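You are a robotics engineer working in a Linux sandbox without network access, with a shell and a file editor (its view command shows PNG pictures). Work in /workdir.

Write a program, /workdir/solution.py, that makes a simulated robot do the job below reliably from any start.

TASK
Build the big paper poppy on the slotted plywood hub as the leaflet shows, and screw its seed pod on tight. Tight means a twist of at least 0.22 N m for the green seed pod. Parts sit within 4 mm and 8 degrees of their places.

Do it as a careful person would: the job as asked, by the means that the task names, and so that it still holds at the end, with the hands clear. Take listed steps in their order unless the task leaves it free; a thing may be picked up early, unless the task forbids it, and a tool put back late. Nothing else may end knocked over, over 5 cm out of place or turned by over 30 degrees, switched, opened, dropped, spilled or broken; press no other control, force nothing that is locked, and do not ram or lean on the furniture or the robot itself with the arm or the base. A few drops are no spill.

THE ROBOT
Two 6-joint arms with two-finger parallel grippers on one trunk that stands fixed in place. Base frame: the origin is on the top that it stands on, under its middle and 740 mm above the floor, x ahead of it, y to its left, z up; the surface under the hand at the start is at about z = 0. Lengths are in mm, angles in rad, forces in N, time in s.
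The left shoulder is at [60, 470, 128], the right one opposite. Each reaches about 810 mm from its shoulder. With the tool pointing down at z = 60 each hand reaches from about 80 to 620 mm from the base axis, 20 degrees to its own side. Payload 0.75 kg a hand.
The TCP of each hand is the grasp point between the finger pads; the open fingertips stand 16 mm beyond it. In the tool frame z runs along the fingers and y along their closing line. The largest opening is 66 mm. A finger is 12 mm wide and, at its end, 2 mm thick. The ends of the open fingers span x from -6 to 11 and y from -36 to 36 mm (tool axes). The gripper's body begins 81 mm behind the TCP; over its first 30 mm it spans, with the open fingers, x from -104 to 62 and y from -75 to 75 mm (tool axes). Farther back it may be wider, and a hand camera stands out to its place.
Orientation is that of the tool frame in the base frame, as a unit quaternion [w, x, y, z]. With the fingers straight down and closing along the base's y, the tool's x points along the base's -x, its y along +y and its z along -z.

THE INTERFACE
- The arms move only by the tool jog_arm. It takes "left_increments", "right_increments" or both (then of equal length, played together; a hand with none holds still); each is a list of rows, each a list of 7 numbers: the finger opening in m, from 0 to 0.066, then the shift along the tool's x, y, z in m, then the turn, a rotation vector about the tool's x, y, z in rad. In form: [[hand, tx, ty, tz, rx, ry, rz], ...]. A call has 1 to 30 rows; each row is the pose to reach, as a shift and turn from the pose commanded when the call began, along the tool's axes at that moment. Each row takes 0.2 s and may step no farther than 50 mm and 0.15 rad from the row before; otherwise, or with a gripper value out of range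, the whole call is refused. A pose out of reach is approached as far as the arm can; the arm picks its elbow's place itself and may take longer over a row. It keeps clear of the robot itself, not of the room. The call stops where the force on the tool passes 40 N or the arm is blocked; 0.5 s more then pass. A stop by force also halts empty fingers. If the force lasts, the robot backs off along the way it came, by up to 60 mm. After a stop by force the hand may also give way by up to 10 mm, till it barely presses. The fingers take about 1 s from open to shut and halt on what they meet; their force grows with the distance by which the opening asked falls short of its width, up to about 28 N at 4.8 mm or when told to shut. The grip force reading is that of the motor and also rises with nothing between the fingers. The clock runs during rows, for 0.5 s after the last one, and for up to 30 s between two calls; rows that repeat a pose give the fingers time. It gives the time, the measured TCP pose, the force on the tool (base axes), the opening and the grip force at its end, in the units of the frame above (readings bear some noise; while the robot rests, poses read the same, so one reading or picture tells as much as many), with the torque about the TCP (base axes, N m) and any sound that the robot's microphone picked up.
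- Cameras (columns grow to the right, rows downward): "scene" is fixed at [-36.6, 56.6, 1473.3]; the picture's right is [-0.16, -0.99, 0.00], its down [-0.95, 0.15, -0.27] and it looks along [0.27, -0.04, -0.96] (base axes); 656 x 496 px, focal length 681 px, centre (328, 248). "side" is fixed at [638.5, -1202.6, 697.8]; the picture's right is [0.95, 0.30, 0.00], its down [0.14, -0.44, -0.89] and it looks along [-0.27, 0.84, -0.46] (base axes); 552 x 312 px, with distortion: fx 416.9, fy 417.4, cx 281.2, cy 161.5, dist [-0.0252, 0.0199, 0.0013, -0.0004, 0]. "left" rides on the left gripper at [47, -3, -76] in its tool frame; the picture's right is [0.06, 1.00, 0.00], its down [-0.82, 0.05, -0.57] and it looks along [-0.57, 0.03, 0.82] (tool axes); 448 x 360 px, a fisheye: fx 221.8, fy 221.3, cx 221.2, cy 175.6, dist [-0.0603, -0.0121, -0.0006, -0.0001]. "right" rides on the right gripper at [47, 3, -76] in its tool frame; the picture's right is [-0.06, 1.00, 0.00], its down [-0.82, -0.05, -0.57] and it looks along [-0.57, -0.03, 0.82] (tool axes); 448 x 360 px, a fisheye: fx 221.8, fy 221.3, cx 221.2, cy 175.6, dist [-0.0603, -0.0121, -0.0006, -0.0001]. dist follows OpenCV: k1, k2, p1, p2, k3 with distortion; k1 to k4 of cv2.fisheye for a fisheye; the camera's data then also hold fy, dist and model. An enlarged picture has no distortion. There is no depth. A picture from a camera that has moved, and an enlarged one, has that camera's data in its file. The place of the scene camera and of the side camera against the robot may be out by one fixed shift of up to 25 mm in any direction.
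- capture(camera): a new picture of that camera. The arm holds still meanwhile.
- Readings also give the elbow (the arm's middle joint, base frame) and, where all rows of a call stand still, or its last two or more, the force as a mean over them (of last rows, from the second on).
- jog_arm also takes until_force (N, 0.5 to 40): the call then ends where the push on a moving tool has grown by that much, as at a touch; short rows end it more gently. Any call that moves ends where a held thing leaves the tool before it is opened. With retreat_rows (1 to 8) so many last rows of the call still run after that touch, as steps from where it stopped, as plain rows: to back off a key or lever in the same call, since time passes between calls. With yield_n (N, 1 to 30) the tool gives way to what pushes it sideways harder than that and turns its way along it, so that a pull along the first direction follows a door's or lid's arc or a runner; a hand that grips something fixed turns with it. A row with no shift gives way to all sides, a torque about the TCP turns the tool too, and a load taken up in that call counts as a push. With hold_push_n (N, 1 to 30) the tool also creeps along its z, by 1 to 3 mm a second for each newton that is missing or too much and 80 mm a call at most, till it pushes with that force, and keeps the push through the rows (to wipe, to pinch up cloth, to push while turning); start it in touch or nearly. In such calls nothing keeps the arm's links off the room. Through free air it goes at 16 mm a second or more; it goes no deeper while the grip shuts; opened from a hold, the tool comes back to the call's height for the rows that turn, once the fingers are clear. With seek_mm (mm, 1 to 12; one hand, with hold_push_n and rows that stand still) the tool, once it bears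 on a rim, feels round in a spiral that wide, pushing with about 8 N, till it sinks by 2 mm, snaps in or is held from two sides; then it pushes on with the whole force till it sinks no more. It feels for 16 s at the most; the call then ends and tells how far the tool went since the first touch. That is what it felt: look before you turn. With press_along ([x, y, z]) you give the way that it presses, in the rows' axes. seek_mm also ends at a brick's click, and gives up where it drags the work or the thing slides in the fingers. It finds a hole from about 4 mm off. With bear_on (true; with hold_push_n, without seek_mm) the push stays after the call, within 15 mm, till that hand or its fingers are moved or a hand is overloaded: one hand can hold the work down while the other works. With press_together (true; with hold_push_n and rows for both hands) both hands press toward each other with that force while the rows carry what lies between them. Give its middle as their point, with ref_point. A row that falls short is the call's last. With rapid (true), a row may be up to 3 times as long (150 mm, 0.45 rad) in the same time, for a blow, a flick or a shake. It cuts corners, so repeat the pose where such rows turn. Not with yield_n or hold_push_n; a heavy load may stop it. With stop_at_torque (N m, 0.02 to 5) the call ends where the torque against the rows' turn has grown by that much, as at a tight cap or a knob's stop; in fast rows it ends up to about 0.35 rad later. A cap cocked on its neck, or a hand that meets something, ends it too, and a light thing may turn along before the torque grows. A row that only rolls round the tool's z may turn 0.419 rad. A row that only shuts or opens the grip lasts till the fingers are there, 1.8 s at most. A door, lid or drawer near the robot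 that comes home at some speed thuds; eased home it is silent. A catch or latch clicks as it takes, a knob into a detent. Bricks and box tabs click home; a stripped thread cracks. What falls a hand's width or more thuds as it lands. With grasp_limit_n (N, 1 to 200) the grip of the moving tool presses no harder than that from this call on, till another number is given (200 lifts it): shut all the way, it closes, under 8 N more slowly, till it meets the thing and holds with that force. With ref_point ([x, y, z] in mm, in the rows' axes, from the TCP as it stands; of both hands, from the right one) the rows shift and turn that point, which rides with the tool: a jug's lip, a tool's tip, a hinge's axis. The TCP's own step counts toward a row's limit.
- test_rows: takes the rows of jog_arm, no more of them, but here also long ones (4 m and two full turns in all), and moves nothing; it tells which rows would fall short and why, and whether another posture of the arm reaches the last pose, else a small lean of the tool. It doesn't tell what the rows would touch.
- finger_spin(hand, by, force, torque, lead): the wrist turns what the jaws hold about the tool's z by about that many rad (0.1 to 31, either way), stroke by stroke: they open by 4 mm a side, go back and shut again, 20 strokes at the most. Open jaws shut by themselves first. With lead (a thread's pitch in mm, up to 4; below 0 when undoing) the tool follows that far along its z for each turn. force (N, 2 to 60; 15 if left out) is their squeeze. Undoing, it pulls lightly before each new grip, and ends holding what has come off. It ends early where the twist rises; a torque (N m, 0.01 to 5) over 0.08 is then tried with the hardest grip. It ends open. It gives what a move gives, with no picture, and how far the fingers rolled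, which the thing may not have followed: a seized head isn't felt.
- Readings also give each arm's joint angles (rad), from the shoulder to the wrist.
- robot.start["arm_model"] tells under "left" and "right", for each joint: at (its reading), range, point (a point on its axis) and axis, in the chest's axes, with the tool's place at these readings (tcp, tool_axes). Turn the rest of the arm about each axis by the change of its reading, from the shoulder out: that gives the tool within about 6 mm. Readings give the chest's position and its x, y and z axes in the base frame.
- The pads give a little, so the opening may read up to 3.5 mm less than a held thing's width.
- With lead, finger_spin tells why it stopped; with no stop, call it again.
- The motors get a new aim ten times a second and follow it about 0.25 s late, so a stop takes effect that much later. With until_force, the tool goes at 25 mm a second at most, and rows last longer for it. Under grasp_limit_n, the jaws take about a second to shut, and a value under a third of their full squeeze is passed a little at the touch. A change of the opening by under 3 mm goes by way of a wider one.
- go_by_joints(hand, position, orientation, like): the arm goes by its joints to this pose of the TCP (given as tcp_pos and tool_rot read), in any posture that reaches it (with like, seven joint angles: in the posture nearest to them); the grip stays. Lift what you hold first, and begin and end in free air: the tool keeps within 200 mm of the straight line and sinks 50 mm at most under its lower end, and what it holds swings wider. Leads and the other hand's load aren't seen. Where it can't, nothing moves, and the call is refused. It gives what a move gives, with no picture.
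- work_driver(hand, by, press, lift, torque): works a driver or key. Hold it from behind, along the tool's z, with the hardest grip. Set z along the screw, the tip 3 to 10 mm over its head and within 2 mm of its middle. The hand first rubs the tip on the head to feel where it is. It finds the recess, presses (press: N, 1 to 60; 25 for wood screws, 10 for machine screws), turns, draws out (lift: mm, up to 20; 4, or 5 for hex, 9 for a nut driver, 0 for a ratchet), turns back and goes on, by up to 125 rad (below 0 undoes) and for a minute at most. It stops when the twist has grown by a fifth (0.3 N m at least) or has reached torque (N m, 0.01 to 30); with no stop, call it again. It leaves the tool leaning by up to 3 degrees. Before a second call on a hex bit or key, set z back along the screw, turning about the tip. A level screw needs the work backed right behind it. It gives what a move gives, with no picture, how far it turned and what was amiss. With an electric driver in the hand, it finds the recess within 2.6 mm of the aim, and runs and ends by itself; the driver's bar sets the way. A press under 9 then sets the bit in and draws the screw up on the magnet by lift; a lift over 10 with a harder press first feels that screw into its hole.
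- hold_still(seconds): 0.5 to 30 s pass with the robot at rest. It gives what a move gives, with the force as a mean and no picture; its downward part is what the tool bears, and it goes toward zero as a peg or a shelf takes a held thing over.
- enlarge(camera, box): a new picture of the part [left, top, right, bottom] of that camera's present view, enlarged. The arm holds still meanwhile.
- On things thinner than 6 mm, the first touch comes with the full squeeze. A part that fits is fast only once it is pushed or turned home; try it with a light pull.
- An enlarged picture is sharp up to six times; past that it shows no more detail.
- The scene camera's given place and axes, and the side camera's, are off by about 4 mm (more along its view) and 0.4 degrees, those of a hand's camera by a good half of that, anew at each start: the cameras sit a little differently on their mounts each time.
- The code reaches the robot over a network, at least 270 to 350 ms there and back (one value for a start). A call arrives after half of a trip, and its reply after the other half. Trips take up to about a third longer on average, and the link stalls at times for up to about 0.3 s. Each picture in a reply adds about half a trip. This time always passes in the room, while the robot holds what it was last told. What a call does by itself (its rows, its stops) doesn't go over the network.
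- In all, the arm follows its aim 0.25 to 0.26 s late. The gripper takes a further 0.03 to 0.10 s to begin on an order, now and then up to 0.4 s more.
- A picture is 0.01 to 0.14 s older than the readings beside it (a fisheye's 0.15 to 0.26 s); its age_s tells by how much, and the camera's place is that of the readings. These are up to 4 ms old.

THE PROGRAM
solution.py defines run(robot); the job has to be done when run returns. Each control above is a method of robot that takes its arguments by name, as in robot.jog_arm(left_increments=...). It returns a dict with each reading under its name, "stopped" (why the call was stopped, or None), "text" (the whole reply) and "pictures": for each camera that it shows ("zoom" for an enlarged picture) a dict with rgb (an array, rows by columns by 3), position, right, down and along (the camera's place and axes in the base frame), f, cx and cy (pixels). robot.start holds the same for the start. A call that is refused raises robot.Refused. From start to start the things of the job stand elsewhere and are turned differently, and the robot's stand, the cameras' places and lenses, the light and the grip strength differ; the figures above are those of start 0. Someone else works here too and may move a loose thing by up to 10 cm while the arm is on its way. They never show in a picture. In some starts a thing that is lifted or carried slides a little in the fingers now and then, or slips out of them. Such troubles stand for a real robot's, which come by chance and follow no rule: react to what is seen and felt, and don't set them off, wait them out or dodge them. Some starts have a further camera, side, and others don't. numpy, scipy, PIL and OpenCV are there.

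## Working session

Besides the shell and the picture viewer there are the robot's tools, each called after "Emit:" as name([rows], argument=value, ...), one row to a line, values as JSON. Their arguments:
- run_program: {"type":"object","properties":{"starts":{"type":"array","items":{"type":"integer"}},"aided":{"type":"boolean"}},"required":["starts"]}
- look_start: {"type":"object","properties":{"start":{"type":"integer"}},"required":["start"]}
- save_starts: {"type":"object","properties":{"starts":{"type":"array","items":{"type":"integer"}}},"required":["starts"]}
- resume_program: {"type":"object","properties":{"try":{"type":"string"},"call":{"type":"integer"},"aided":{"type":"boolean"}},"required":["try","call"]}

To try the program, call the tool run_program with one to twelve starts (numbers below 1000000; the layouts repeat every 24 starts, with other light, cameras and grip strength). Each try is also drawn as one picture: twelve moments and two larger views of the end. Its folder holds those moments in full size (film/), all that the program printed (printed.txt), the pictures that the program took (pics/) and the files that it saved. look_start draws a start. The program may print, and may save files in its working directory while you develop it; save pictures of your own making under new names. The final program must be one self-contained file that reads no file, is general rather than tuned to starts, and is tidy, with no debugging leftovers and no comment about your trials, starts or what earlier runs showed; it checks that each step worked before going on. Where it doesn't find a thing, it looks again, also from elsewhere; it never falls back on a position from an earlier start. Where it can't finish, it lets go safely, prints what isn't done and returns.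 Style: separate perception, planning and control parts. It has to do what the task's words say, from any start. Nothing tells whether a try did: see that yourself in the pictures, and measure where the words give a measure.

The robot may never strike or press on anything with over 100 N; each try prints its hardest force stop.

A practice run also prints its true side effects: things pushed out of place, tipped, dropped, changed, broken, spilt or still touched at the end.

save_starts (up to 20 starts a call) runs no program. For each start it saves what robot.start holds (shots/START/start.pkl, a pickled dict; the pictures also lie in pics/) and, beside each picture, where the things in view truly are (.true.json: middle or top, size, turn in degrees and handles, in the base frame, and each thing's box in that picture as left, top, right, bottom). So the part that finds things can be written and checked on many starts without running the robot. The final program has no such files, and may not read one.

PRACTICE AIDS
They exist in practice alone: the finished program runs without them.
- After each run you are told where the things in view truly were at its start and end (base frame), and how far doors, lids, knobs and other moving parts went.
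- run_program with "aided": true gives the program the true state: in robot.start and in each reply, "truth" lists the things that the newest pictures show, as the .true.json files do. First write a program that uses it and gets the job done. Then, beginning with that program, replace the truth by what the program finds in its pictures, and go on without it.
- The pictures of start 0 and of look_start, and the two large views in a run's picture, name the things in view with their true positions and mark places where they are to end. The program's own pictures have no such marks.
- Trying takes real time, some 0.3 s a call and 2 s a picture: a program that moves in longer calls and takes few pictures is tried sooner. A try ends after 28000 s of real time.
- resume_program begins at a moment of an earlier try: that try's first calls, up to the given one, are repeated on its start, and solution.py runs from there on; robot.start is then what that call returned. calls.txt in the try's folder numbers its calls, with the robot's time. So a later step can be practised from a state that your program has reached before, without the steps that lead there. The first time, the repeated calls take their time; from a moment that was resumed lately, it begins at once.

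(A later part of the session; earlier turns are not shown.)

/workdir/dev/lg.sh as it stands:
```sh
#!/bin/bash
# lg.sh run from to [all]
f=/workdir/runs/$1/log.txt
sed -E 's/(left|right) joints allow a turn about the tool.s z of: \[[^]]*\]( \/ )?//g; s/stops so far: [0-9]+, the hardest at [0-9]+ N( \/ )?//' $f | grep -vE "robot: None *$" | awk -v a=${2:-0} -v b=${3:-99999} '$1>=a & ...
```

```bash
cd /workdir/dev; cat src/28_world.py src/29_sight.py
```

```text
class World:
    """What is known of the table: where things are and how far the flower has got."""

    LOW, HIGH, PITCH = np.array([-120.0, -800.0]), np.array([780.0, 800.0]), 2.0

    def __init__(self):
        self.hub, self.fitted, self.loose = None, set(), []
        self.leaflet, self.boards = None, []
        self.ground, self.table = None, None  # a map of where things may be put, and the table top's outline

    def open_places(self, kind=None):
        return [place for place, (belongs, _) in PLACES.items() if place not in self.fitted and kind in (None, belongs)]

    def due(self):
        """The loose parts of the kind that the leaflet asks for next."""
        return [part for part in self.loose if part.kind == PLACES[self.open_places()[0]][0]]

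    def place_of(self, part):
        """The open place that a part counted as loose has in fact gone into, if any."""
        for place in self.open_places(part.kind):
            miss = difference(self.hub.pose @ RESTING[place][1], part.pose)
            if np.linalg.norm(miss[:3]) < 7 * DEG and np.linalg.norm(miss[3:5]) < 4 and miss[5] < 12 and part.kind in BLADES:
                return place
        return None

    def missing(self):
        """The kinds of the things that are still to be found."""
        wanted = Counter(PLACES[place][0] for place in self.open_places()) - Counter(part.kind for part in self.loose)
        return ["hub"] * (self.hub is None) + list(wanted.elements())

    def map_fixtures(self, view):
        """Find the table top, the leaflet and the boards in a view of the whole table."""
        chart = Chart(view, self.LOW, self.HIGH, 0.0, self.PITCH)
        self.ground = cv2.morphologyEx((chart.material == TABLE).astype(np.uint8), cv2.MORPH_OPEN, np.ones((3, 3))) > 0
        self.table = self.LOW + self.PITCH * cv2.convexHull(cv2.findNonZero(self.ground.astype(np.uint8)))[:, 0]
        coarse = Chart(view, self.LOW, self.HIGH, 0.0, 2 * self.PITCH)
        leaflet = search_leaflet(coarse)
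        self.leaflet = leaflet.pose if leaflet.score > 0.3 else None
        self.boards = search_boards(self.table_only(coarse))

    def edge_gap(self, point):
        """How far a point is from the table's edge."""
        return cv2.pointPolygonTest(self.table.astype(np.float32), tuple(map(float, point)), True)

    def table_only(self, chart):
        """The chart without the leaflet's drawings and without what lies beyond the table's edges."""
        table = [Patch(np.c_[self.table, np.zeros(len(self.table))], "table", True)]
        chart = chart.without(~chart.region(table, np.eye(4), 5))
        return chart if self.leaflet is None else chart.less([Patch(leaflet_face(), "card", True)], self.leaflet, 8)

    def unexplained(self, chart, save=None):
        """The chart without the leaflet and without all known parts save one."""
        chart = self.table_only(chart)
        for part in [self.hub] * (self.hub is not None) + self.loose:
            if part is not save:
                chart = chart.less(self.figure(part), part.pose)
        return chart

    def figure(self, part):
        return flower_figure(self.fitted) if part.kind == "hub" else FIGURES[part.kind]

    def off_boards(self, chart):
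        """The chart without the boards' wood, which looks like the hub's."""
        for board in self.boards:
            chart = chart.without(chart.region(board_figure(board.half), board.pose, 5) & np.isin(chart.material, (PALE, BROWN)))
        return chart

    def review(self, view):
        """Forget what a view belies, and look in it for what is missing."""
        chart = self.table_only(Chart(view, self.LOW, self.HIGH, 10.0, self.PITCH))
        for part in [self.hub] * (self.hub is not None) + self.loose:
            match = chart.match(self.figure(part), part.pose, 16)
            if match.clash > 0.22:
                self.forget(part)
            elif match.score > 0.5 and distance(match.pose, part.pose) > 12:
                part.pose = match.pose
        if self.hub is None:
            match = search_flower(self.off_boards(self.unexplained(chart)), self.fitted, (330, 0), 420)
            self.hub = Part("hub", match.pose) if match.score > 0.35 else None
        if set(BLADES) & set(self.missing()):
            for kind, match in search_petals(self.unexplained(chart)):
                if kind in self.missing():
                    self.loose.append(Part(kind, self.supported(kind, match.pose)))
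        for kind in {"ring", "pod"} & set(self.missing()):
            pose = self.spot_round(chart, kind, (330, 0), 700)
            if pose is not None:
                self.loose.append(Part(kind, pose))
        for part in [self.hub] * (self.hub is not None) + self.loose:
            self.ground |= chart.region(self.figure(part), part.pose, 12)
        self.ground |= chart.material == TABLE

    def spot_round(self, chart, kind, point, reach, save=None):
        """The rough pose of the ring or the pod, on the table or else fallen into the flower; or None."""
        match = search_round(self.unexplained(chart, save), kind, point, reach)
        if match.score > 0.5:
            return match.pose
        if self.hub is not None:
            match = chart.match(FIGURES[kind], shift(z=BOSS_TOP) @ self.hub.pose, FLOWER_RADIUS - 30)
        return match.pose if match.score > 0.5 else None

    def forget(self, part):
        if part is self.hub:
            self.hub = None
        elif part in self.loose:
            self.loose.remove(part)

    def supported(self, kind, pose):
        """A petal's rough pose, made upright in a slot or a socket and lying anywhere else."""
        for slot in self.open_places(kind) * (self.hub is not None):
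            seat = self.hub.pose @ RESTING[slot][1]
            if distance(seat, pose) < 20 and abs(wrap(heading(pose) - heading(seat))) < 0.15:
                return seat
        for board in self.boards:
            for socket in board.sockets():
                if np.linalg.norm((socket - pose[:3, 3])[:2]) < 22 and abs(wrap(heading(pose) - heading(board.pose), np.pi / 2)) < 0.15:
                    return frame(rot_z(heading(pose)) @ rot_y(SOCKET_PITCH), socket)
        return BLADES[kind].laid(pose)


HEIGHTS = {"ring": RING_TOP, "pod": POD_TOP}
LEVEL = 0.002  # how far a thing that lies flat may seem to be tilted, in rad


def refine(view, outline, pose, doubt, reach):
    """Fit an outline that is already within reach mm of its edges."""
    reaches = [step for step in (8, 6, 4, 3, 2, 1.4, 1, 0.7, 0.5) if step <= reach] + [0.5]
    return align(view, outline, pose, doubt, reaches)


def fit_petal(view, kind, guesses, doubt):
    """A petal's full pose from rough ones: first by its colours alone, then by its edges."""
    flat = plain(view)
    rough = max((align(flat, OUTLINES[kind], guess, doubt, (14, 11, 8, 6, 4, 3, 2, 2)) for guess in guesses), key=lambda fit: fit.count)
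    return refine(view, OUTLINES[kind], rough.pose, np.multiply(doubt, 0.5), 2)


def fit_supported(view, kind, pose):
    """A petal's pose, given a rough one and that it rests on the table, in a socket or in a slot."""
    axes = np.kron(np.eye(2), pose[:3, :3])

    def prior(level, turn, sideways):
        return axes.T @ np.diag(1 / np.square([level, level, turn, sideways, sideways, 2.0])) @ axes
    outline = resting_outline(kind, pose)
    rough = align(plain(view), outline, pose, prior(0.01, 0.15, 10), (14, 11, 8, 6, 4, 3, 2, 2))
    return refine(view, outline, rough.pose, prior(0.025, 0.05, 4), 3)


def has_moved(view, figure, pose):
    """Whether a view belies that a thing is still at some pose."""
    chart = Chart.around(view, pose[:3, 3], 220)
    here, around = chart.match(figure, pose, 4), chart.match(figure, pose, 30)
    return here.clash > 0.25 or around.score > here.score + 0.12


def sight_flower(view, world, reach, doubt):
    """The hub's pose, within reach mm of where it is thought to be, or None."""
    pose, figure = world.hub.pose, flower_figure(world.fitted)
    if reach > 6:
        chart = world.off_boards(world.unexplained(Chart.around(view, pose[:3, 3], reach + 190, HUB_TOP), world.hub))
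        match = chart.search(figure, [pose @ turn for turn in headings((0, 0, 0), 24, 6)], reach, (-3, -1.5, 0, 1.5, 3))
        pose, reach = match.pose, 4
    fit = refine(view, flower_outline(world.fitted), pose, doubt, reach)
    return fit if fit.share > 0.6 and fit.count > 25 else None


def sight_petal(view, chart, world, part):
    """The best of a petal's fits either way up, resting as usual or leaning on something."""
    kind, blade = part.kind, BLADES[part.kind]
    found = [match.pose for other, match in search_petals(chart) if other == kind] or [part.pose]
    pose = min(found, key=lambda pose: np.linalg.norm(carry(pose, blade.middle) - carry(part.pose, blade.middle)))
    rolls = [shift(*blade.middle) @ frame(rot_x(roll * DEG)) @ shift(*-blade.middle) for roll in (0, -14, 14)]
    doubt = (0.3, 0.3, 0.2, 15, 15, 15)
    free = fit_petal(view, kind, [chart.match(FIGURES[kind], part.pose, 40).pose] + [pose @ roll for roll in rolls], doubt)
    flipped = fit_petal(view, kind, [blade.laid(pose, True) @ roll for roll in rolls], doubt)
    fits = [(0.0, fit_supported(view, kind, world.supported(kind, rough))) for rough in (pose, free.pose)]
    fits += [(0.04, free), (0.04, fit_supported(view, kind, blade.laid(flipped.pose, True))), (0.08, flipped)]
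    return max(fits, key=lambda entry: entry[1].share + entry[1].count / 400 - entry[0])[1]


def shows_its_marks(view, kind, pose):
    """Whether the face toward the camera is as it should be: the pod's dark star and the ring's anthers are on top."""
    sight = unit(carry(inverse(pose), view.pose[:3, 3]) - (0, 0, HEIGHTS[kind] / 2))
    on_top = sight[2] > 0
    points = circle(24 if kind == "ring" else 8, (HEIGHTS[kind] - 1) * on_top, 90)
    red, green, blue = view.colours(view.project(carry(pose, points))[None])[0].T
    marked = red - blue > 35 if kind == "ring" else (green < blue + 12) & (green < red + 15)
    return abs(sight[2]) < 0.15 or (marked.mean() > 0.15) == on_top


def sight_round(view, kind, pose):
    """The fit of the ring or the pod near a rough pose: standing level if it does, and else in any attitude."""
    fit = refine(view, OUTLINES[kind], pose, (LEVEL, LEVEL, LEVEL, 5, 5, 5), 4)
    if fit.share > 0.8 and shows_its_marks(view, kind, fit.pose):
        return fit
    middle, fits = shift(z=HEIGHTS[kind] / 2), [(0.0, fit)]
    attitudes = [(180, 0)] + list(itertools.product((30, 90, 150) if kind == "pod" else (20, 45, 150), range(0, 360, 30)))
    for pitch, yaw in attitudes:
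        guess = pose @ middle @ frame(rot_z(yaw * DEG) @ rot_y(pitch * DEG)) @ inverse(middle)
        slant, depth = (LEVEL, 5) if pitch == 180 else (0.3, 15)
        fits.append((0.04 if pitch == 180 else 0.08, align(view, OUTLINES[kind], guess, (slant, slant, LEVEL, depth, depth, depth), (6, 4, 3, 2, 1, 0.5, 0.5))))
    return max(fits, key=lambda entry: entry[1].share - entry[0] + shows_its_marks(view, kind, entry[1].pose))[1]


def sight_loose(view, world, part):
    """A loose part's pose in a close view of the place where it is thought to be, or None."""
    chart = Chart.around(view, part.pose[:3, 3], 230)
    if part.kind in BLADES:
        fit = sight_petal(view, world.unexplained(chart, part), world, part)
    else:
        pose = world.spot_round(chart, part.kind, part.pose[:3, 3], 130, part)
        fit = pose is not None and sight_round(view, part.kind, pose)
    return fit if fit and fit.share > 0.55 else None


def sight_held(view, kind, grip, roughly):
    """The pose, in the tool's axes, of the part between the fingers, or None."""
    if kind not in BLADES:
        fit = refine(view, OUTLINES[kind], view.tool @ grip, (0.02, 0.02, LEVEL, 3, 3, 2), 4 if roughly else 2)
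    elif roughly:
        pads = carry(inverse(grip), (PAD_X, 0, 10))
        lever = np.block([[np.eye(3), np.zeros((3, 3))], [np.cross(np.eye(3), pads).T, np.eye(3)]])
        prior = lever.T @ np.diag(1 / np.square([0.04, 0.08, 0.04, 2.0, 1.0, 2.0])) @ lever
        fits = [refine(view, OUTLINES[kind], view.tool @ grip @ shift(*pads) @ frame(rot_y(swing * DEG)) @ shift(*-pads), prior, 4)
                for swing in (0, -9, 9, -18, 18, -30, 30, 45)]
        fit = max(fits, key=lambda fit: fit.share + fit.count / 200 + 0.1 * (fit is fits[0]))
    else:
        fit = refine(view, OUTLINES[kind], view.tool @ grip, (0.01, 0.015, 0.01, 1, 1, 1), 1.4)
    return inverse(view.tool) @ fit.pose if fit.share > 0.55 and fit.count > 15 else None


def sight_fitted(view, world, place, height=POD_TRAVEL):
    """The pose of the part in a place on the flower, or None; a pod is expected at some height above its seat."""
    kind, pose = RESTING[place]
    doubt = (0.03, 0.05, 0.02, 0.7, 0.7, 5) if kind in BLADES else (0.01, 0.01, LEVEL, 0.5, 0.5, 5)
    guess = world.hub.pose @ pose @ shift(z=height * (kind == "pod"))
    fit = refine(view, fitted_outline(place, world.fitted), guess, doubt, 3)
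    return fit.pose if fit.share > (0.55 if kind in BLADES else 0.4) else None


def is_home(place, pose):
    """Whether a part at this pose in the hub's frame is fitted; the pod only has to stand on the stud."""
    miss = difference(RESTING[place][1], pose)
    highest = POD_TRAVEL + 3 if place == "pod" else 3.0
    return np.linalg.norm(miss[:3]) < 3.5 * DEG and np.linalg.norm(miss[3:5]) < 2.5 and miss[5] < highest


def cover_part(view, kind, pose):
    for patch in FIGURES[kind]:
        view.cover(carry(pose, patch.points), patch.convex, 1.0 if patch.convex else 3.0)


def arm_hulls(kinematics, angles):
    """Convex clouds that take in an arm's foot, links and hand."""
    shoulder, elbow, wrist = kinematics.joints_at(angles)
    ball = np.r_[drum(42, -35, 35, 8), circle(55, 0, 8)]
    hand = carry(kinematics.forward(angles), np.concatenate([block(*box) for box in HAND_BOXES] + [finger_hull(WIDE_OPEN, 1), finger_hull(WIDE_OPEN, -1)]))
    return [drum(ARM_FOOT, 0, 20) + shoulder * (1, 1, 0), np.r_[ball + shoulder, ball + elbow], np.r_[ball + elbow, ball + wrist], hand]
```

```bash
cd /workdir/dev; ls ../runs/040_start49/film ../runs/040_start49/pics | tail -8; for r in 49 50 54; do ls ../runs/040_start$r/pics | tail -3; done; cat m.py; cat lib.py | head -30; cat dbg.py | cut -c1-220
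```

```text
974_right.json
974_right.png
976_zoom.json
976_zoom.png
978_right.json
978_right.png
980_zoom.json
980_zoom.png
978_right.png
980_zoom.json
980_zoom.png
831_left.png
837_right.json
837_right.png
786_left.png
792_right.json
792_right.png
#!/usr/bin/env python3
"""montage: m.py out cols scale files..."""
import sys
from PIL import Image, ImageDraw
out,cols,sc=sys.argv[1],int(sys.argv[2]),float(sys.argv[3])
ims=[Image.open(n).convert('RGB') for n in sys.argv[4:]]
ims=[i.resize((int(i.size[0]*sc),int(i.size[1]*sc)),Image.LANCZOS) for i in ims]
w=max(i.size[0] for i in ims);h=max(i.size[1] for i in ims)
W=Image.new('RGB',(w*cols,h*((len(ims)+cols-1)//cols)))
for j,i in enumerate(ims):
    ImageDraw.Draw(i).text((3,3),sys.argv[4+j].split('/')[-1][:-4],fill=(255,255,0))
    W.paste(i,((j%cols)*w,(j//cols)*h))
W.save('/workdir/v/'+out+'.png')
import glob
for _f in sorted(glob.glob('/workdir/dev/src/*.py'))+['/workdir/dev/dbg.py']:
    exec(compile(open(_f).read(),_f,'exec'))
import json
def restore(path):
    class Up(pickle.Unpickler):
        def persistent_load(s,n): return globals()[n]
    r=Up(open(path,'rb')).load()
    for w in r:
        w=getattr(w,'world',w)
        if isinstance(w,World) and not hasattr(w,'table'): w.table=w.LOW+w.PITCH*cv2.convexHull(cv2.findNonZero(w.ground.astype(np.uint8)))[:,0]
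    return r
def load_pic(path):
    p=json.load(open(path[:-4]+'.json'));p['rgb']=np.array(Image.open(path).convert('RGB'));return p

# ---------------------------------------------------------------- dev-only hooks
import pickle, time, os
from PIL import Image
np.set_printoptions(precision=2, suppress=True, linewidth=200)
_N = [0]
def draw(view, name, items=()):
    k = 2 if view.size[0] < 500 else 1
    im = np.clip(view.rgb, 0, 255).astype('u1').copy()
    edge = cv2.morphologyEx(view.covered, cv2.MORPH_GRADIENT, np.ones((2, 2))) > 0
    im[edge] = (0, 120, 255)
    im = cv2.resize(im, None, fx=k, fy=k, interpolation=cv2.INTER_CUBIC)
    for outline, pose, col in items:
        m = outline(carry(inverse(pose), view.pose[:3, 3])); u = view.project(carry(pose, m.points))
        for p in ((u[view.shows(u)] + .5) * k - .5): cv2.circle(im, (int(p[0] * 8), int(p[1] * 8)), 10, col, -1, cv2.LINE_AA, 3)
    Image.fromarray(im).save(f'{name}.jpg', quality=88)
def P(pose):
    return '[%.1f %.1f %.1f | yaw %.1f tilt %.1f]' % (*pose[:3, 3], heading(pose) / DEG, tilt(pose) / DEG)
def D(d): return '(%.1f %.1f %.1f deg, %.2f %.2f %.2f mm)' % (*(d[:3] / DEG), *d[3:])
def truth_things(reply):
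    t = reply.get('truth'); return (t['things'] if isinstance(t, dict) else t) if t else []
def truth_pose(t):
    n = t['name']; c = np.array(t['centre']); yaw = t['yaw'] * DEG
    if 'petal' in n and 'board' not in n:
        off = (52.5, 0, 28.5) if 'large' in n else (42.5, 0, 44.5)
        return frame(rot_z(yaw) @ rot_y(t['tilt'] * DEG), c) @ shift(*(-np.array(off)))
    return frame(rot_z(yaw), c - (0, 0, t['size'][2] / 2))
CH_COL=np.array([(90,90,120),(60,150,140),(240,230,200),(200,0,40),(255,60,0),(255,150,0),(0,0,0),(120,255,0),(130,90,30)],'u1')
def chart_image(material,chart,items):
    im=CH_COL[material].copy()
    for fig,pose in items:
        for p in chart.polygons(fig,pose): cv2.polylines(im,[p],True,(255,0,255),1,shift=3)
    return np.ascontiguousarray(im.transpose(1,0,2)[::-1,::-1])
```

```bash
cd /workdir/dev; cat src/24_search.py
```

```text
# What a pixel shows ...
UNKNOWN, TABLE, PALE, CRIMSON, SCARLET, ORANGE, BLACK, LIME, BROWN = range(9)
# ... and how well that agrees with each shade that a part's figure is drawn in.
AGREEMENT = {name: np.array(row, np.float32) for name, row in {
    "large": (0, -1.5, -1.5, 1.0, 1.0, -0.3, 0, 0, 0),
    "small": (0, -1.5, -1.0, -0.3, 1.0, 1.0, 0, 0, 0),
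    "black": (0, -1.5, -1.5, -0.2, -0.2, -0.5, 1.0, -1.0, 0),
    "wood": (0, -1.5, 1.0, 0, 0, 0, 0, 0, 0),
    "slot": (0, -3.0, -4.0, 0, 0, 0, 4.0, 0, 4.0),
    "anthers": (0, -1.0, 0, -1.0, -1.0, -0.5, 0.2, 0.5, 1.0),
    "green": (0, -0.7, -0.3, -1.0, -1.0, -1.0, -0.3, 1.0, 0),
    "card": (0, -1.5, 0, 0, 0, 0, 0, 0, 0),
    "table": (0, 1.0, -0.5, 0, 0, 0, 0, 0, 0),
    "clear": (0, 1.0, 0.6, 0, 0, 0, -0.7, 0, 0),
    "halo": (0, 0.3, 0, -0.2, -0.2, -0.2, -0.2, -0.2, 0)}.items()}
SHADES = list(AGREEMENT)
TABLE_COLOUR = np.array([130.0, 168.0, 160.0])
PLAIN_COLOURS = np.float32([TABLE_COLOUR] * 3 + [(200, 40, 30)] * 3 + [(40, 40, 40), (150, 200, 90), TABLE_COLOUR])

Patch = namedtuple("Patch", "points shade convex")
Match = namedtuple("Match", "score pose clash")


def hue_saturation_value(rgb):
    hue, saturation, value = cv2.split(cv2.cvtColor(np.ascontiguousarray(rgb, np.float32) / 255, cv2.COLOR_RGB2HSV))
    return (hue + 60) % 360 - 60, saturation, value


def white_balance(picture):
    """The gains that give the table top its usual colour in a camera's pictures."""
    hue, saturation, value = hue_saturation_value(picture["rgb"])
    table = (hue > 125) & (hue < 215) & (saturation > 0.12) & (value > 0.2)
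    return (TABLE_COLOUR / np.median(picture["rgb"][table], 0) if table.sum() > 200 else np.ones(3)).astype(np.float32)


def classify(rgb, glare, spot=0):
    """The material at each pixel; warm patches up to spot pixels wide that are darker than all round are brown."""
    hue, saturation, value = hue_saturation_value(rgb)
    paper = (hue > -25) & (value > 0.3) & (((hue < 24) & (saturation > 0.45))
                                           | ((hue < 18) & (saturation > np.interp(hue, (8, 18), (0.22, 0.38))) & (value > 0.6))
                                           | ((hue < 45) & (saturation > 0.5) & (rgb[..., 0] > glare)))
    green = (hue > np.where(rgb[..., 0] < 0.7 * glare, 55, 66)) & (hue <= 125)
    warm = (hue > 20) & (hue < 66) & ~green & (saturation > 0.27)
    sunken = value < 0.8 * cv2.morphologyEx(value, cv2.MORPH_CLOSE, np.ones((spot, spot), np.uint8)) if spot else False
    rules = ((TABLE, (hue > 125) & (hue < 215) & (saturation > 0.11) & (value > 0.23)),
             (BROWN, warm & sunken & (value > 0.2)),
             (CRIMSON, paper & (hue < 5.5)), (SCARLET, paper & (hue < 9)), (ORANGE, paper),
             (LIME, green & (saturation > 0.15) & (value > 0.3)),
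             (BROWN, warm & (value > 0.26) & (value < 0.5)),
             (BLACK, value < np.where(saturation < 0.2, 0.5, 0.41)))
    return np.select([mask for _, mask in rules], [material for material, _ in rules], PALE).astype(np.uint8)


def plain(view):
    """The view in flat colours, without shadows or grain for an outline to catch on."""
    flat = copy.copy(view)
    flat.rgb = cv2.GaussianBlur(PLAIN_COLOURS[classify(view.rgb, view.glare)], (0, 0), 1.0)
    return flat


def petal_figure(kind):
    blade = BLADES[kind]
    return [Patch(blade.border, "black", False), Patch(blade.coloured, kind, False), Patch(PEG_CORNERS, "black", True)]


FIGURES = {"large": petal_figure("large"), "small": petal_figure("small"),
           "ring": [Patch(drum(RING_RADIUS, 0, 8), "anthers", True), Patch(circle(RING_CORE, RING_TOP), "black", True)],
           "pod": [Patch(np.concatenate([circle(*ring) for ring in POD_PROFILE]), "green", True)]}


def flower_figure(fitted):
    """The hub with what has been fitted to it."""
    figure = [Patch(drum(HUB_RADIUS, 0, HUB_TOP, 36), "wood", True)]
    figure += [Patch(carry(slot, rectangle(*SLOT_HALF, HUB_TOP - SLOT_FLOOR)), "slot", True) for slot in SLOTS]
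    figure += [Patch(drum(BOSS_RADIUS, HUB_TOP, BOSS_TOP), "wood", True)]
    return figure + [patch._replace(points=carry(pose, patch.points))
                     for place, (kind, pose) in RESTING.items() if place in fitted for patch in FIGURES[kind]]


def leaflet_face(top=LEAFLET_HEIGHT, half=LEAFLET_HALF):
    return np.array([(z * np.tan(LEAFLET_LEAN), y, z) for y, z in ((half, 0), (half, top), (-half, top), (-half, 0))])


class Chart:
    """A view redrawn as a map of the materials on a level plane; rows run along y and columns along x."""

    def __init__(self, view, low, high, height=10.0, pitch=2.0):
        self.eye, self.low, self.height, self.pitch = view.pose[:3, 3], np.array(low, float), height, pitch
        x, y = np.meshgrid(np.arange(low[0], high[0], pitch), np.arange(low[1], high[1], pitch))
        pixels = view.project(np.dstack([x, y, np.full_like(x, height, dtype=float)]))
        steep = np.hypot(x - self.eye[0], y - self.eye[1]) < 2 * (self.eye[2] - height)
        self.material = classify(view.colours(pixels), view.glare, int(28 / pitch)) * (view.shows(pixels) & steep)

    @classmethod
    def around(cls, view, point, radius, height=10.0):
        return cls(view, point[:2] - radius, point[:2] + radius, height)

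    def cells(self, points):
        """Where points in space appear on the chart."""
        rays = points - self.eye
        reach = (self.height - self.eye[2]) / np.minimum(rays[:, 2:], -20.0)
        return (self.eye[:2] + reach * rays[:, :2] - self.low) / self.pitch

    def point(self, cell, height):
        """The point at some height that appears in a cell."""
        ray = np.r_[self.low + np.multiply(cell, self.pitch), self.height] - self.eye
        return self.eye + ray * (height - self.eye[2]) / ray[2]

    def polygons(self, figure, pose):
        for patch in figure:
            corners = np.rint(self.cells(carry(pose, patch.points)) * 8).astype(np.int32)
            yield cv2.convexHull(corners)[:, 0] if patch.convex else corners

    def region(self, figure, pose, margin):
        mask = np.zeros_like(self.material)
        for polygon in self.polygons(figure, pose):
            cv2.fillPoly(mask, [polygon], 1, shift=3)
            cv2.polylines(mask, [polygon], True, 1, int(2 * margin / self.pitch), shift=3)
        return mask > 0

    def without(self, mask):
        """The chart with a region that is accounted for taken off."""
        rest = copy.copy(self)
        rest.material = self.material * ~mask
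        return rest

    def less(self, figure, pose, margin=5.0):
        return self.without(self.region(figure, pose, margin))

    def match(self, figure, pose, reach):
        """Shift a figure by up to reach mm to where it agrees best; a score of 1 is full agreement."""
        polygons = list(self.polygons(figure, pose))
        halo, play = int(8 / self.pitch), int(reach / self.pitch)
        corner = np.concatenate(polygons).min(0) // 8 - halo
        size = np.concatenate(polygons).max(0) // 8 + halo + 2 - corner
        drawing = np.full(size[::-1], 255, np.uint8)
        for polygon, patch in zip(polygons, figure):
            cv2.fillPoly(drawing, [(polygon - 8 * corner).astype(np.int32)], SHADES.index(patch.shade), shift=3)
        near = cv2.erode(drawing, cv2.getStructuringElement(cv2.MORPH_ELLIPSE, (2 * halo + 1,) * 2)) < 255
        drawing[near & (drawing == 255)] = SHADES.index("halo")
        window = cv2.warpAffine(self.material, np.c_[np.eye(2), play - corner], tuple(map(int, size + 2 * play)),
                                flags=cv2.INTER_NEAREST, borderValue=UNKNOWN)
        layers = [(AGREEMENT[SHADES[k]], (drawing == k).astype(np.float32)) for k in np.unique(drawing)[:-1]]
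        full = sum(weights.max() * mask.sum() for weights, mask in layers)
        scores = sum(cv2.matchTemplate(weights[window], mask, cv2.TM_CCORR) for weights, mask in layers)
        ramp = np.abs(np.arange(-play, play + 1)) * 1e-6 * full
        _, top, _, (column, row) = cv2.minMaxLoc(scores - ramp - ramp[:, None])
        under = window[row:row + size[1], column:column + size[0]]
        clash = -sum((np.minimum(weights, 0)[under] * mask).sum() for weights, mask in layers)
        nearness = (self.eye[2] - carry(pose, figure[0].points)[:, 2].mean()) / (self.eye[2] - self.height)
        return Match(top / full, shift(*(np.array([column, row]) - play) * self.pitch * nearness) @ pose, clash / full)

    def search(self, figure, poses, reach, turns=(0,)):
        """The best match among some poses, refined by small turns about the figure's middle."""
        best = max((self.match(figure, pose, reach) for pose in poses), key=lambda match: match.score)
        middle = shift(*carry(best.pose, figure[0].points.mean(0)))
        return max((self.match(figure, middle @ frame(rot_z(turn * DEG)) @ inverse(middle) @ best.pose, min(reach, 20 + reach / 10))
                    for turn in turns), key=lambda match: match.score)


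def headings(point, span, step):
    return [frame(rot_z(yaw * DEG), point) for yaw in np.arange(-span / 2, span / 2, step)]


def search_leaflet(chart):
    front = rectangle(40, LEAFLET_HALF + 50) + (-40, 0, 0)
    figure = [Patch(np.r_[front, leaflet_face(120, LEAFLET_HALF + 50)], "table", True), Patch(leaflet_face(160), "card", True)]
    return chart.search(figure, headings((550, 0, 0), 60, 5), 300, range(-3, 4))


def board_figure(half):
    return [Patch(rectangle(*half, BOARD_TOP), "wood", True)]


def search_boards(chart):
    """Both boards; either size is tried first, since petals may hide which is which."""
    tries = []
    for halves in (BOARD_HALVES, BOARD_HALVES[::-1]):
        rest, matches = chart, {}
        for half in halves:
            figure = [Patch(rectangle(half[0] + 15, half[1] + 15), "table", True)] + board_figure(half)
            matches[half] = rest.search(figure, headings((300, 0, 0), 180, 10), 600, range(-6, 7, 2))
            rest = rest.less(board_figure(half), matches[half].pose)
        tries.append(matches)
    best = max(tries, key=lambda matches: sum(match.score for match in matches.values()))
    return [Board(match.pose, half) for half, match in best.items() if match.score > 0.25]


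def search_round(chart, kind, point, reach):
    """The ring or the pod."""
    surround = Patch(circle((RING_RADIUS if kind == "ring" else POD_RADIUS) + 10, 8), "clear", True)
    return chart.search([surround] + FIGURES[kind], [shift(*point[:2])], reach)


def search_flower(chart, fitted, point, reach):
    alike = all((slot in fitted) == ((slot + 2) % 8 in fitted) for slot in range(8))
    return chart.search(flower_figure(fitted), headings((*point[:2], 0), 90 if alike else 360, 7.5), reach, (-4, -2, 0, 2, 4))


def search_petals(chart):
    """The kinds and matches of all petals on a chart, the plainest first."""
    found, tried = [], np.zeros_like(chart.material)
    for _ in range(16):
        paper = np.isin(chart.material, (CRIMSON, SCARLET, ORANGE)) & (tried == 0)
        _, depth, _, cell = cv2.minMaxLoc(cv2.distanceTransform(paper.astype(np.uint8), cv2.DIST_L2, 3))
        if depth * chart.pitch < 10:
            break
        matches = {}
        for kind, blade in BLADES.items():
            poses = [pose for yaw in np.arange(0, 360, 15) * DEG
                     for pose in (blade.lying(yaw), frame(rot_z(yaw) @ rot_y(SOCKET_PITCH), (0, 0, BOARD_TOP)))]
            middles = [carry(pose, blade.middle) for pose in poses]
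            poses = [shift(*(chart.point(cell, middle[2]) - middle)) @ pose for pose, middle in zip(poses, middles)]
            matches[kind] = chart.search(FIGURES[kind], poses, 44, (-9, -6, -3, 0, 3, 6, 9))
        kind = max(matches, key=lambda kind: matches[kind].score * np.ptp(BLADES[kind].border[:, 1]))
        if matches[kind].score > 0.3:
            found.append((kind, matches[kind]))
            chart = chart.less(FIGURES[kind], matches[kind].pose)
        cv2.circle(tried, cell, int(depth), 1, -1)
    return sorted(found, key=lambda item: -item[1].score)
```

```bash
cd /workdir/dev; R=../runs; ls $R/040_start49/pics | grep png | tail -8 | tr '\n' ' '; ls $R/040_start50/pics | grep png | tail -16 | tr '\n' ' '; ls $R/040_start54/pics | grep png | tail -16| tr '\n' ' '; python3 m.py a 3 1.1 $R/040_start49/pics/978_right.png $R/040_start49/pics/980_zoom.png $(ls $R/040_start50/pics/*.png | tail -12 | head -2) $(ls $R/040_start54/pics/*.png | tail -12 | head -2)
```

```text
954_right.png 958_left.png 962_right.png 967_left.png 974_right.png 976_zoom.png 978_right.png 980_zoom.png 770_right.png 775_left.png 781_right.png 785_scene.png 787_left.png 791_right.png 797_left.png 801_right.png 805_left.png 809_right.png 814_left.png 818_right.png 822_left.png 826_right.png 831_left.png 837_right.png 726_right.png 731_left.png 737_right.png 742_scene.png 744_left.png 748_right.png 752_left.png 756_right.png 760_left.png 764_right.png 769_left.png 773_right.png 777_left.png 781_right.png 786_left.png 792_right.png 
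```

View /workdir/v/a.png

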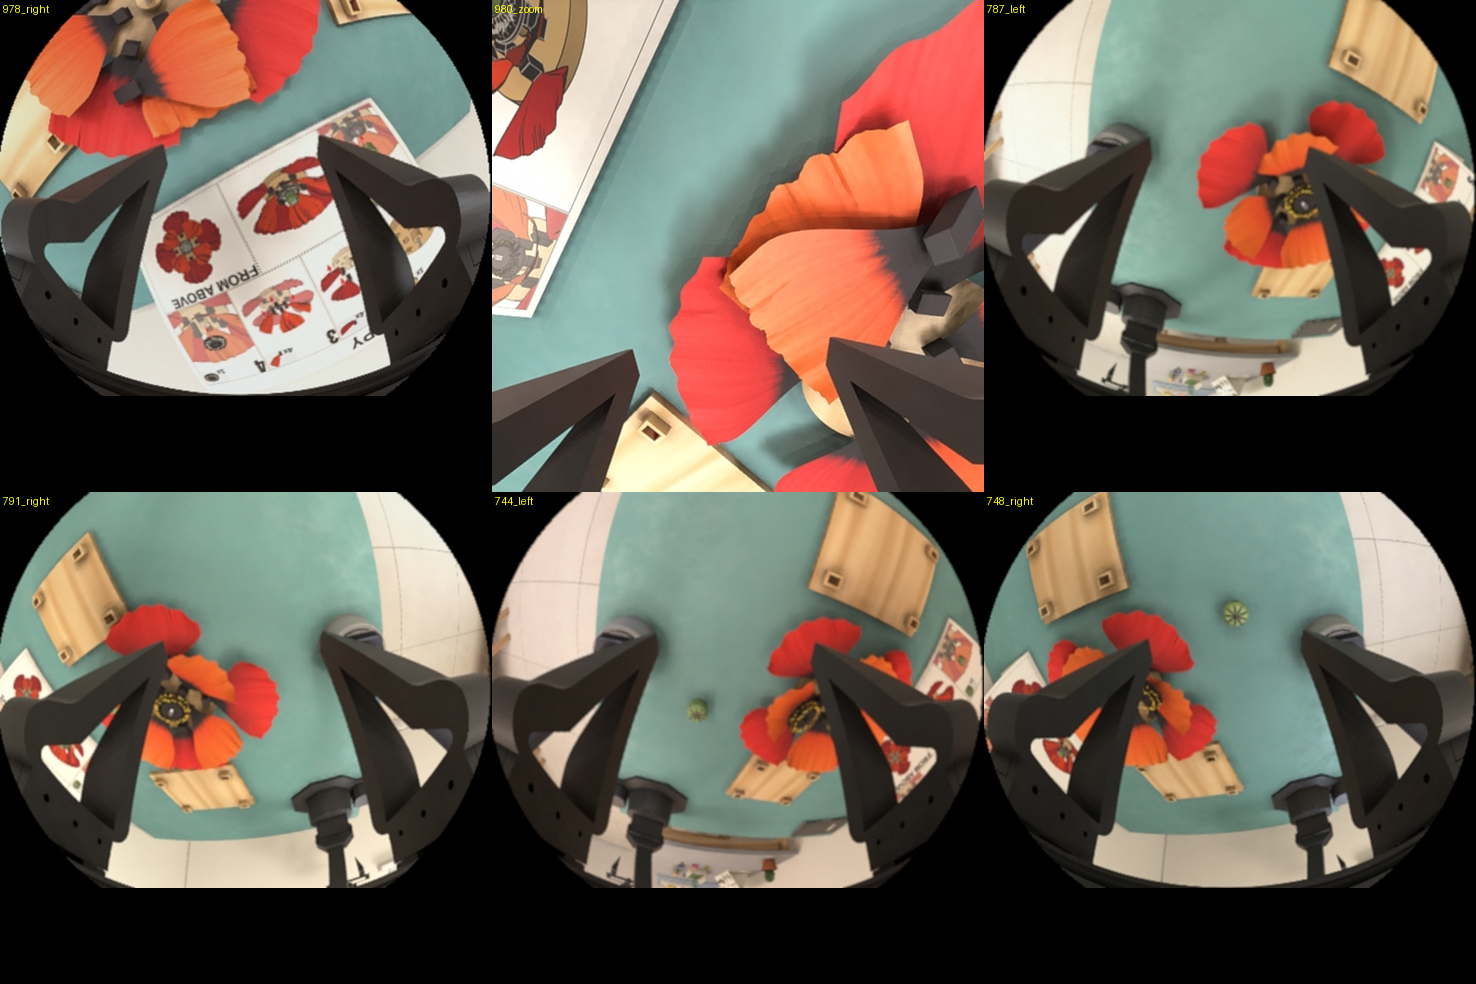

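```bash
cd /workdir/dev; ./lg.sh 040_start49 520 1600 | grep -E "PLAN|PRINT|DROP|inspected|missing \['" | awk '!/SURVEY/ || NR%6==0' | cut -c1-150 | head -70
```

```text
 535 DROPPED ('small', 4) at [323.6 -54.3 43.9 | yaw -79.9 tilt 0.8]
 536 PRINT Setback: dropped on purpose.
 549 PLAN right pod [137.7 -152.2 0.0 | yaw 0.0 tilt 0.0]->None [96.6 68.9 0.0 | yaw 0.0 tilt 0.0] cost 0.2 lean 0
 572   inspected [139.5 -152.0 0.5 | yaw 0.0 tilt 0.0] T[140.0 -152.0 0.0 | yaw -105.0 tilt 0.0]
 572 PLAN right pod [139.5 -152.0 0.5 | yaw 0.0 tilt 0.0]->None [96.6 68.9 0.0 | yaw 0.0 tilt 0.0] cost 0.2 lean 0
 591 PRINT Setback: the seed pod has moved.
 600 PLAN right small [183.7 -243.0 3.9 | yaw -42.0 tilt 41.0]->None [56.2 203.8 3.9 | yaw -60.0 tilt 41.0] cost 0.7 lean 12
 621   inspected [184.4 -239.3 3.0 | yaw -42.1 tilt 35.2] T[184.9 -239.8 2.9 | yaw -43.0 tilt 35.0]
 621 PLAN right small [184.4 -239.3 3.0 | yaw -42.1 tilt 35.2]->None [56.2 203.8 3.9 | yaw -60.0 tilt 41.0] cost 0.7 lean 12
 678 PLAN right pod [175.8 -94.1 0.0 | yaw 0.0 tilt 0.0]->None [289.7 -580.9 0.0 | yaw 0.0 tilt 0.0] cost 2.8 lean 30
 710   inspected [178.1 -93.5 36.2 | yaw -180.0 tilt 180.0] T[178.0 -94.0 0.0 | yaw -97.0 tilt 0.0]
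 710 PLAN right pod [178.1 -93.5 36.2 | yaw -180.0 tilt 180.0]->None [502.1 -182.4 17.0 | yaw -90.0 tilt 90.0] cost 5.8 lean 126
 748 PRINT Setback: the seed pod has moved.
 760 PLAN right ring [97.7 -30.0 0.0 | yaw 0.0 tilt 0.0]->None [521.4 -187.1 0.0 | yaw 0.0 tilt 0.0] cost 0.4 lean 0
 798   inspected [100.3 -31.7 2.7 | yaw -0.0 tilt 0.0] T[101.0 -31.0 0.0 | yaw 11.0 tilt 0.0]
 798 PLAN left small [56.2 203.8 3.9 | yaw -60.0 tilt 41.0]->None [230.9 389.3 3.9 | yaw 20.0 tilt 41.0] cost 0.4 lean 20
 844   inspected [55.3 203.4 4.9 | yaw -60.3 tilt 41.4] T[56.4 204.1 3.3 | yaw -60.0 tilt 41.0]
 844 PLAN left small [55.3 203.4 4.9 | yaw -60.3 tilt 41.4]->None [230.9 389.3 3.9 | yaw 20.0 tilt 41.0] cost 0.4 lean 20
 904 PLAN left hub [314.2 -10.5 0.0 | yaw -34.7 tilt 0.0]->None [140.0 198.0 0.0 | yaw 10.3 tilt 0.0] cost 0.1 lean 0
 943   inspected [313.4 -10.5 0.0 | yaw -34.8 tilt 0.0] T[314.0 -10.0 0.0 | yaw -124.0 tilt 0.0]
 943 PLAN left hub [313.4 -10.5 0.0 | yaw -34.8 tilt 0.0]->None [140.0 198.0 0.0 | yaw 10.3 tilt 0.0] cost 0.1 lean 0
1004 PLAN left hub [140.0 198.0 0.0 | yaw 10.3 tilt 0.0]->None [367.4 -47.1 0.0 | yaw -4.7 tilt 0.0] cost 0.4 lean 10
1026   inspected [139.6 197.7 0.0 | yaw 10.4 tilt 0.0] T[141.0 198.0 0.0 | yaw -79.0 tilt 0.0]
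1026 PLAN left hub [139.6 197.7 0.0 | yaw 10.4 tilt 0.0]->None [367.4 -47.1 0.0 | yaw -4.7 tilt 0.0] cost 0.4 lean 10
1074 PLAN right ring [100.3 -31.7 2.7 | yaw -0.0 tilt 0.0]->None [135.2 -187.1 0.0 | yaw 0.0 tilt 0.0] cost 0.1 lean 0
1108   inspected [100.2 -31.2 2.7 | yaw -0.0 tilt 0.0] T[101.0 -31.0 0.0 | yaw 11.0 tilt 0.0]
1108 PLAN right ring [100.2 -31.2 2.7 | yaw -0.0 tilt 0.0]->None [135.2 -187.1 0.0 | yaw 0.0 tilt 0.0] cost 0.1 lean 0
1161 PLAN right hub [367.4 -47.1 0.0 | yaw -4.7 tilt 0.0]->None [253.7 -9.4 0.0 | yaw 10.3 tilt 0.0] cost 0.1 lean 0
1178   inspected [367.1 -48.2 0.5 | yaw -4.9 tilt 0.0] T[367.0 -49.0 0.0 | yaw -94.0 tilt 0.0]
1178 PLAN right hub [367.1 -48.2 0.5 | yaw -4.9 tilt 0.0]->None [253.7 -9.4 0.0 | yaw 10.3 tilt 0.0] cost 0.1 lean 0
1222 PLAN left hub [253.7 -9.4 0.0 | yaw 10.3 tilt 0.0]->None [140.0 198.0 0.0 | yaw 10.3 tilt 0.0] cost 0.1 lean 0
1261   inspected [252.4 -9.7 -0.1 | yaw 10.4 tilt 0.0] T[253.0 -9.0 0.0 | yaw -79.0 tilt 0.0]
1261 PLAN left hub [252.4 -9.7 -0.1 | yaw 10.4 tilt 0.0]->None [140.0 198.0 0.0 | yaw 10.3 tilt 0.0] cost 0.1 lean 0
1323 PLAN left hub [140.0 198.0 0.0 | yaw 10.3 tilt 0.0]->None [367.4 -47.1 0.0 | yaw -4.7 tilt 0.0] cost 0.4 lean 10
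1343   inspected [139.5 197.8 0.1 | yaw 10.2 tilt 0.0] T[141.0 198.0 0.0 | yaw -79.0 tilt 0.0]
1343 PLAN left hub [139.5 197.8 0.1 | yaw 10.2 tilt 0.0]->None [367.4 -47.1 0.0 | yaw -4.7 tilt 0.0] cost 0.4 lean 10
1393 PLAN right hub [367.4 -47.1 0.0 | yaw -4.7 tilt 0.0]->None [253.7 9.4 0.0 | yaw 10.3 tilt 0.0] cost 0.1 lean 0
1413   inspected [367.9 -46.1 0.7 | yaw -4.7 tilt 0.0] T[368.0 -47.0 0.0 | yaw -94.0 tilt 0.0]
1413 PLAN right hub [367.9 -46.1 0.7 | yaw -4.7 tilt 0.0]->None [253.7 9.4 0.0 | yaw 10.3 tilt 0.0] cost 0.1 lean 0
1458 PLAN right small [287.0 -368.0 12.0 | yaw -90.0 tilt 5.0]->3 [230.7 25.4 4.0 | yaw 145.3 tilt 0.0] cost 0.7 lean 12
1470   inspected [285.1 -366.1 13.3 | yaw -90.7 tilt 6.1] T[285.0 -367.8 12.4 | yaw -90.0 tilt 5.0]
1470 PLAN right small [285.1 -366.1 13.3 | yaw -90.7 tilt 6.1]->3 [230.7 25.4 4.0 | yaw 145.3 tilt 0.0] cost 0.7 lean 12
1537 PLAN left small [230.9 389.3 3.9 | yaw 20.0 tilt 41.0]->1 [270.5 33.3 4.6 | yaw 55.0 tilt 0.0] cost 1.0 lean 20
1548   inspected [231.1 389.0 4.9 | yaw 20.1 tilt 41.2] T[231.8 390.0 3.3 | yaw 21.0 tilt 41.0]
1548 PLAN left small [231.1 389.0 4.9 | yaw 20.1 tilt 41.2]->1 [270.5 33.3 4.6 | yaw 55.0 tilt 0.0] cost 1.0 lean 20
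1572 DROPPED ('small', 5) at [279.9 52.5 33.6 | yaw 55.3 tilt 1.5]
1573 PRINT Setback: dropped on purpose.
1585 PLAN left hub [254.5 10.4 0.6 | yaw 10.0 tilt 0.0]->None [140.0 198.0 0.0 | yaw 25.0 tilt 0.0] cost 0.1 lean 0
```

```bash
cd /workdir/dev; grep STEP ../runs/040_start49/log.txt | awk '{printf "%s:%s ",$1,$4}'; echo; ./lg.sh 040_start49 560 592 all | cut -c1-170;  ./lg.sh 040_start49 690 750 all | cut -c1-170
```

```text
2:2 94:38 152:60 191:80 245:114 312:149 346:165 398:197 437:215 495:253 540:272 593:281 663:302 750:317 900:345 998:367 1064:389 1154:410 1213:432 1316:455 1383:478 1448:500 1525:540 1577:558 1671:581 1725:605 1853:667 1893:683 2063:744 2237:805 2411:866 2585:927 
 572     f096_sight_round sh0.97/70 [139.5 -152.0 0.5 | yaw 0.0 tilt 0.0] d (0.0 -0.0 0.0 deg, -0.20 0.26 0.45 mm)
 572   inspected [139.5 -152.0 0.5 | yaw 0.0 tilt 0.0] T[140.0 -152.0 0.0 | yaw -105.0 tilt 0.0]
 572 PLAN right pod [139.5 -152.0 0.5 | yaw 0.0 tilt 0.0]->None [96.6 68.9 0.0 | yaw 0.0 tilt 0.0] cost 0.2 lean 0
 591     f097_pick_up sh0.00/0 [139.5 -152.0 0.5 | yaw 0.0 tilt 0.0] d (0.0 0.0 0.0 deg, 0.00 0.00 0.00 mm)
 591     f099_sight_round sh0.96/49 [163.3 -119.3 -1.2 | yaw 0.0 tilt 0.0] d (0.0 0.0 0.0 deg, 1.45 0.22 -1.22 mm)
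 591 PRINT Setback: the seed pod has moved.
 704     f111_sight_round sh0.62/45 [178.2 -94.0 2.5 | yaw 0.0 tilt 0.0] d (-0.0 0.0 0.0 deg, 0.40 0.16 2.53 mm)
 710   inspected [178.1 -93.5 36.2 | yaw -180.0 tilt 180.0] T[178.0 -94.0 0.0 | yaw -97.0 tilt 0.0]
 710 PLAN right pod [178.1 -93.5 36.2 | yaw -180.0 tilt 180.0]->None [502.1 -182.4 17.0 | yaw -90.0 tilt 90.0] cost 5.8 lean 126
 748     f113_pick_up sh0.34/31 [178.1 -95.0 38.5 | yaw 180.0 tilt 180.0] d (0.0 0.0 0.0 deg, 0.06 -1.44 -2.27 mm)
 748     f115_sight_round sh0.83/73 [178.6 -95.0 -0.3 | yaw -0.0 tilt 0.0] d (0.0 0.0 -0.0 deg, 0.45 0.61 -0.34 mm)
 748 PRINT Setback: the seed pod has moved.
 750 STEP call 317 fitted ['0', '2', '4', '6']
```

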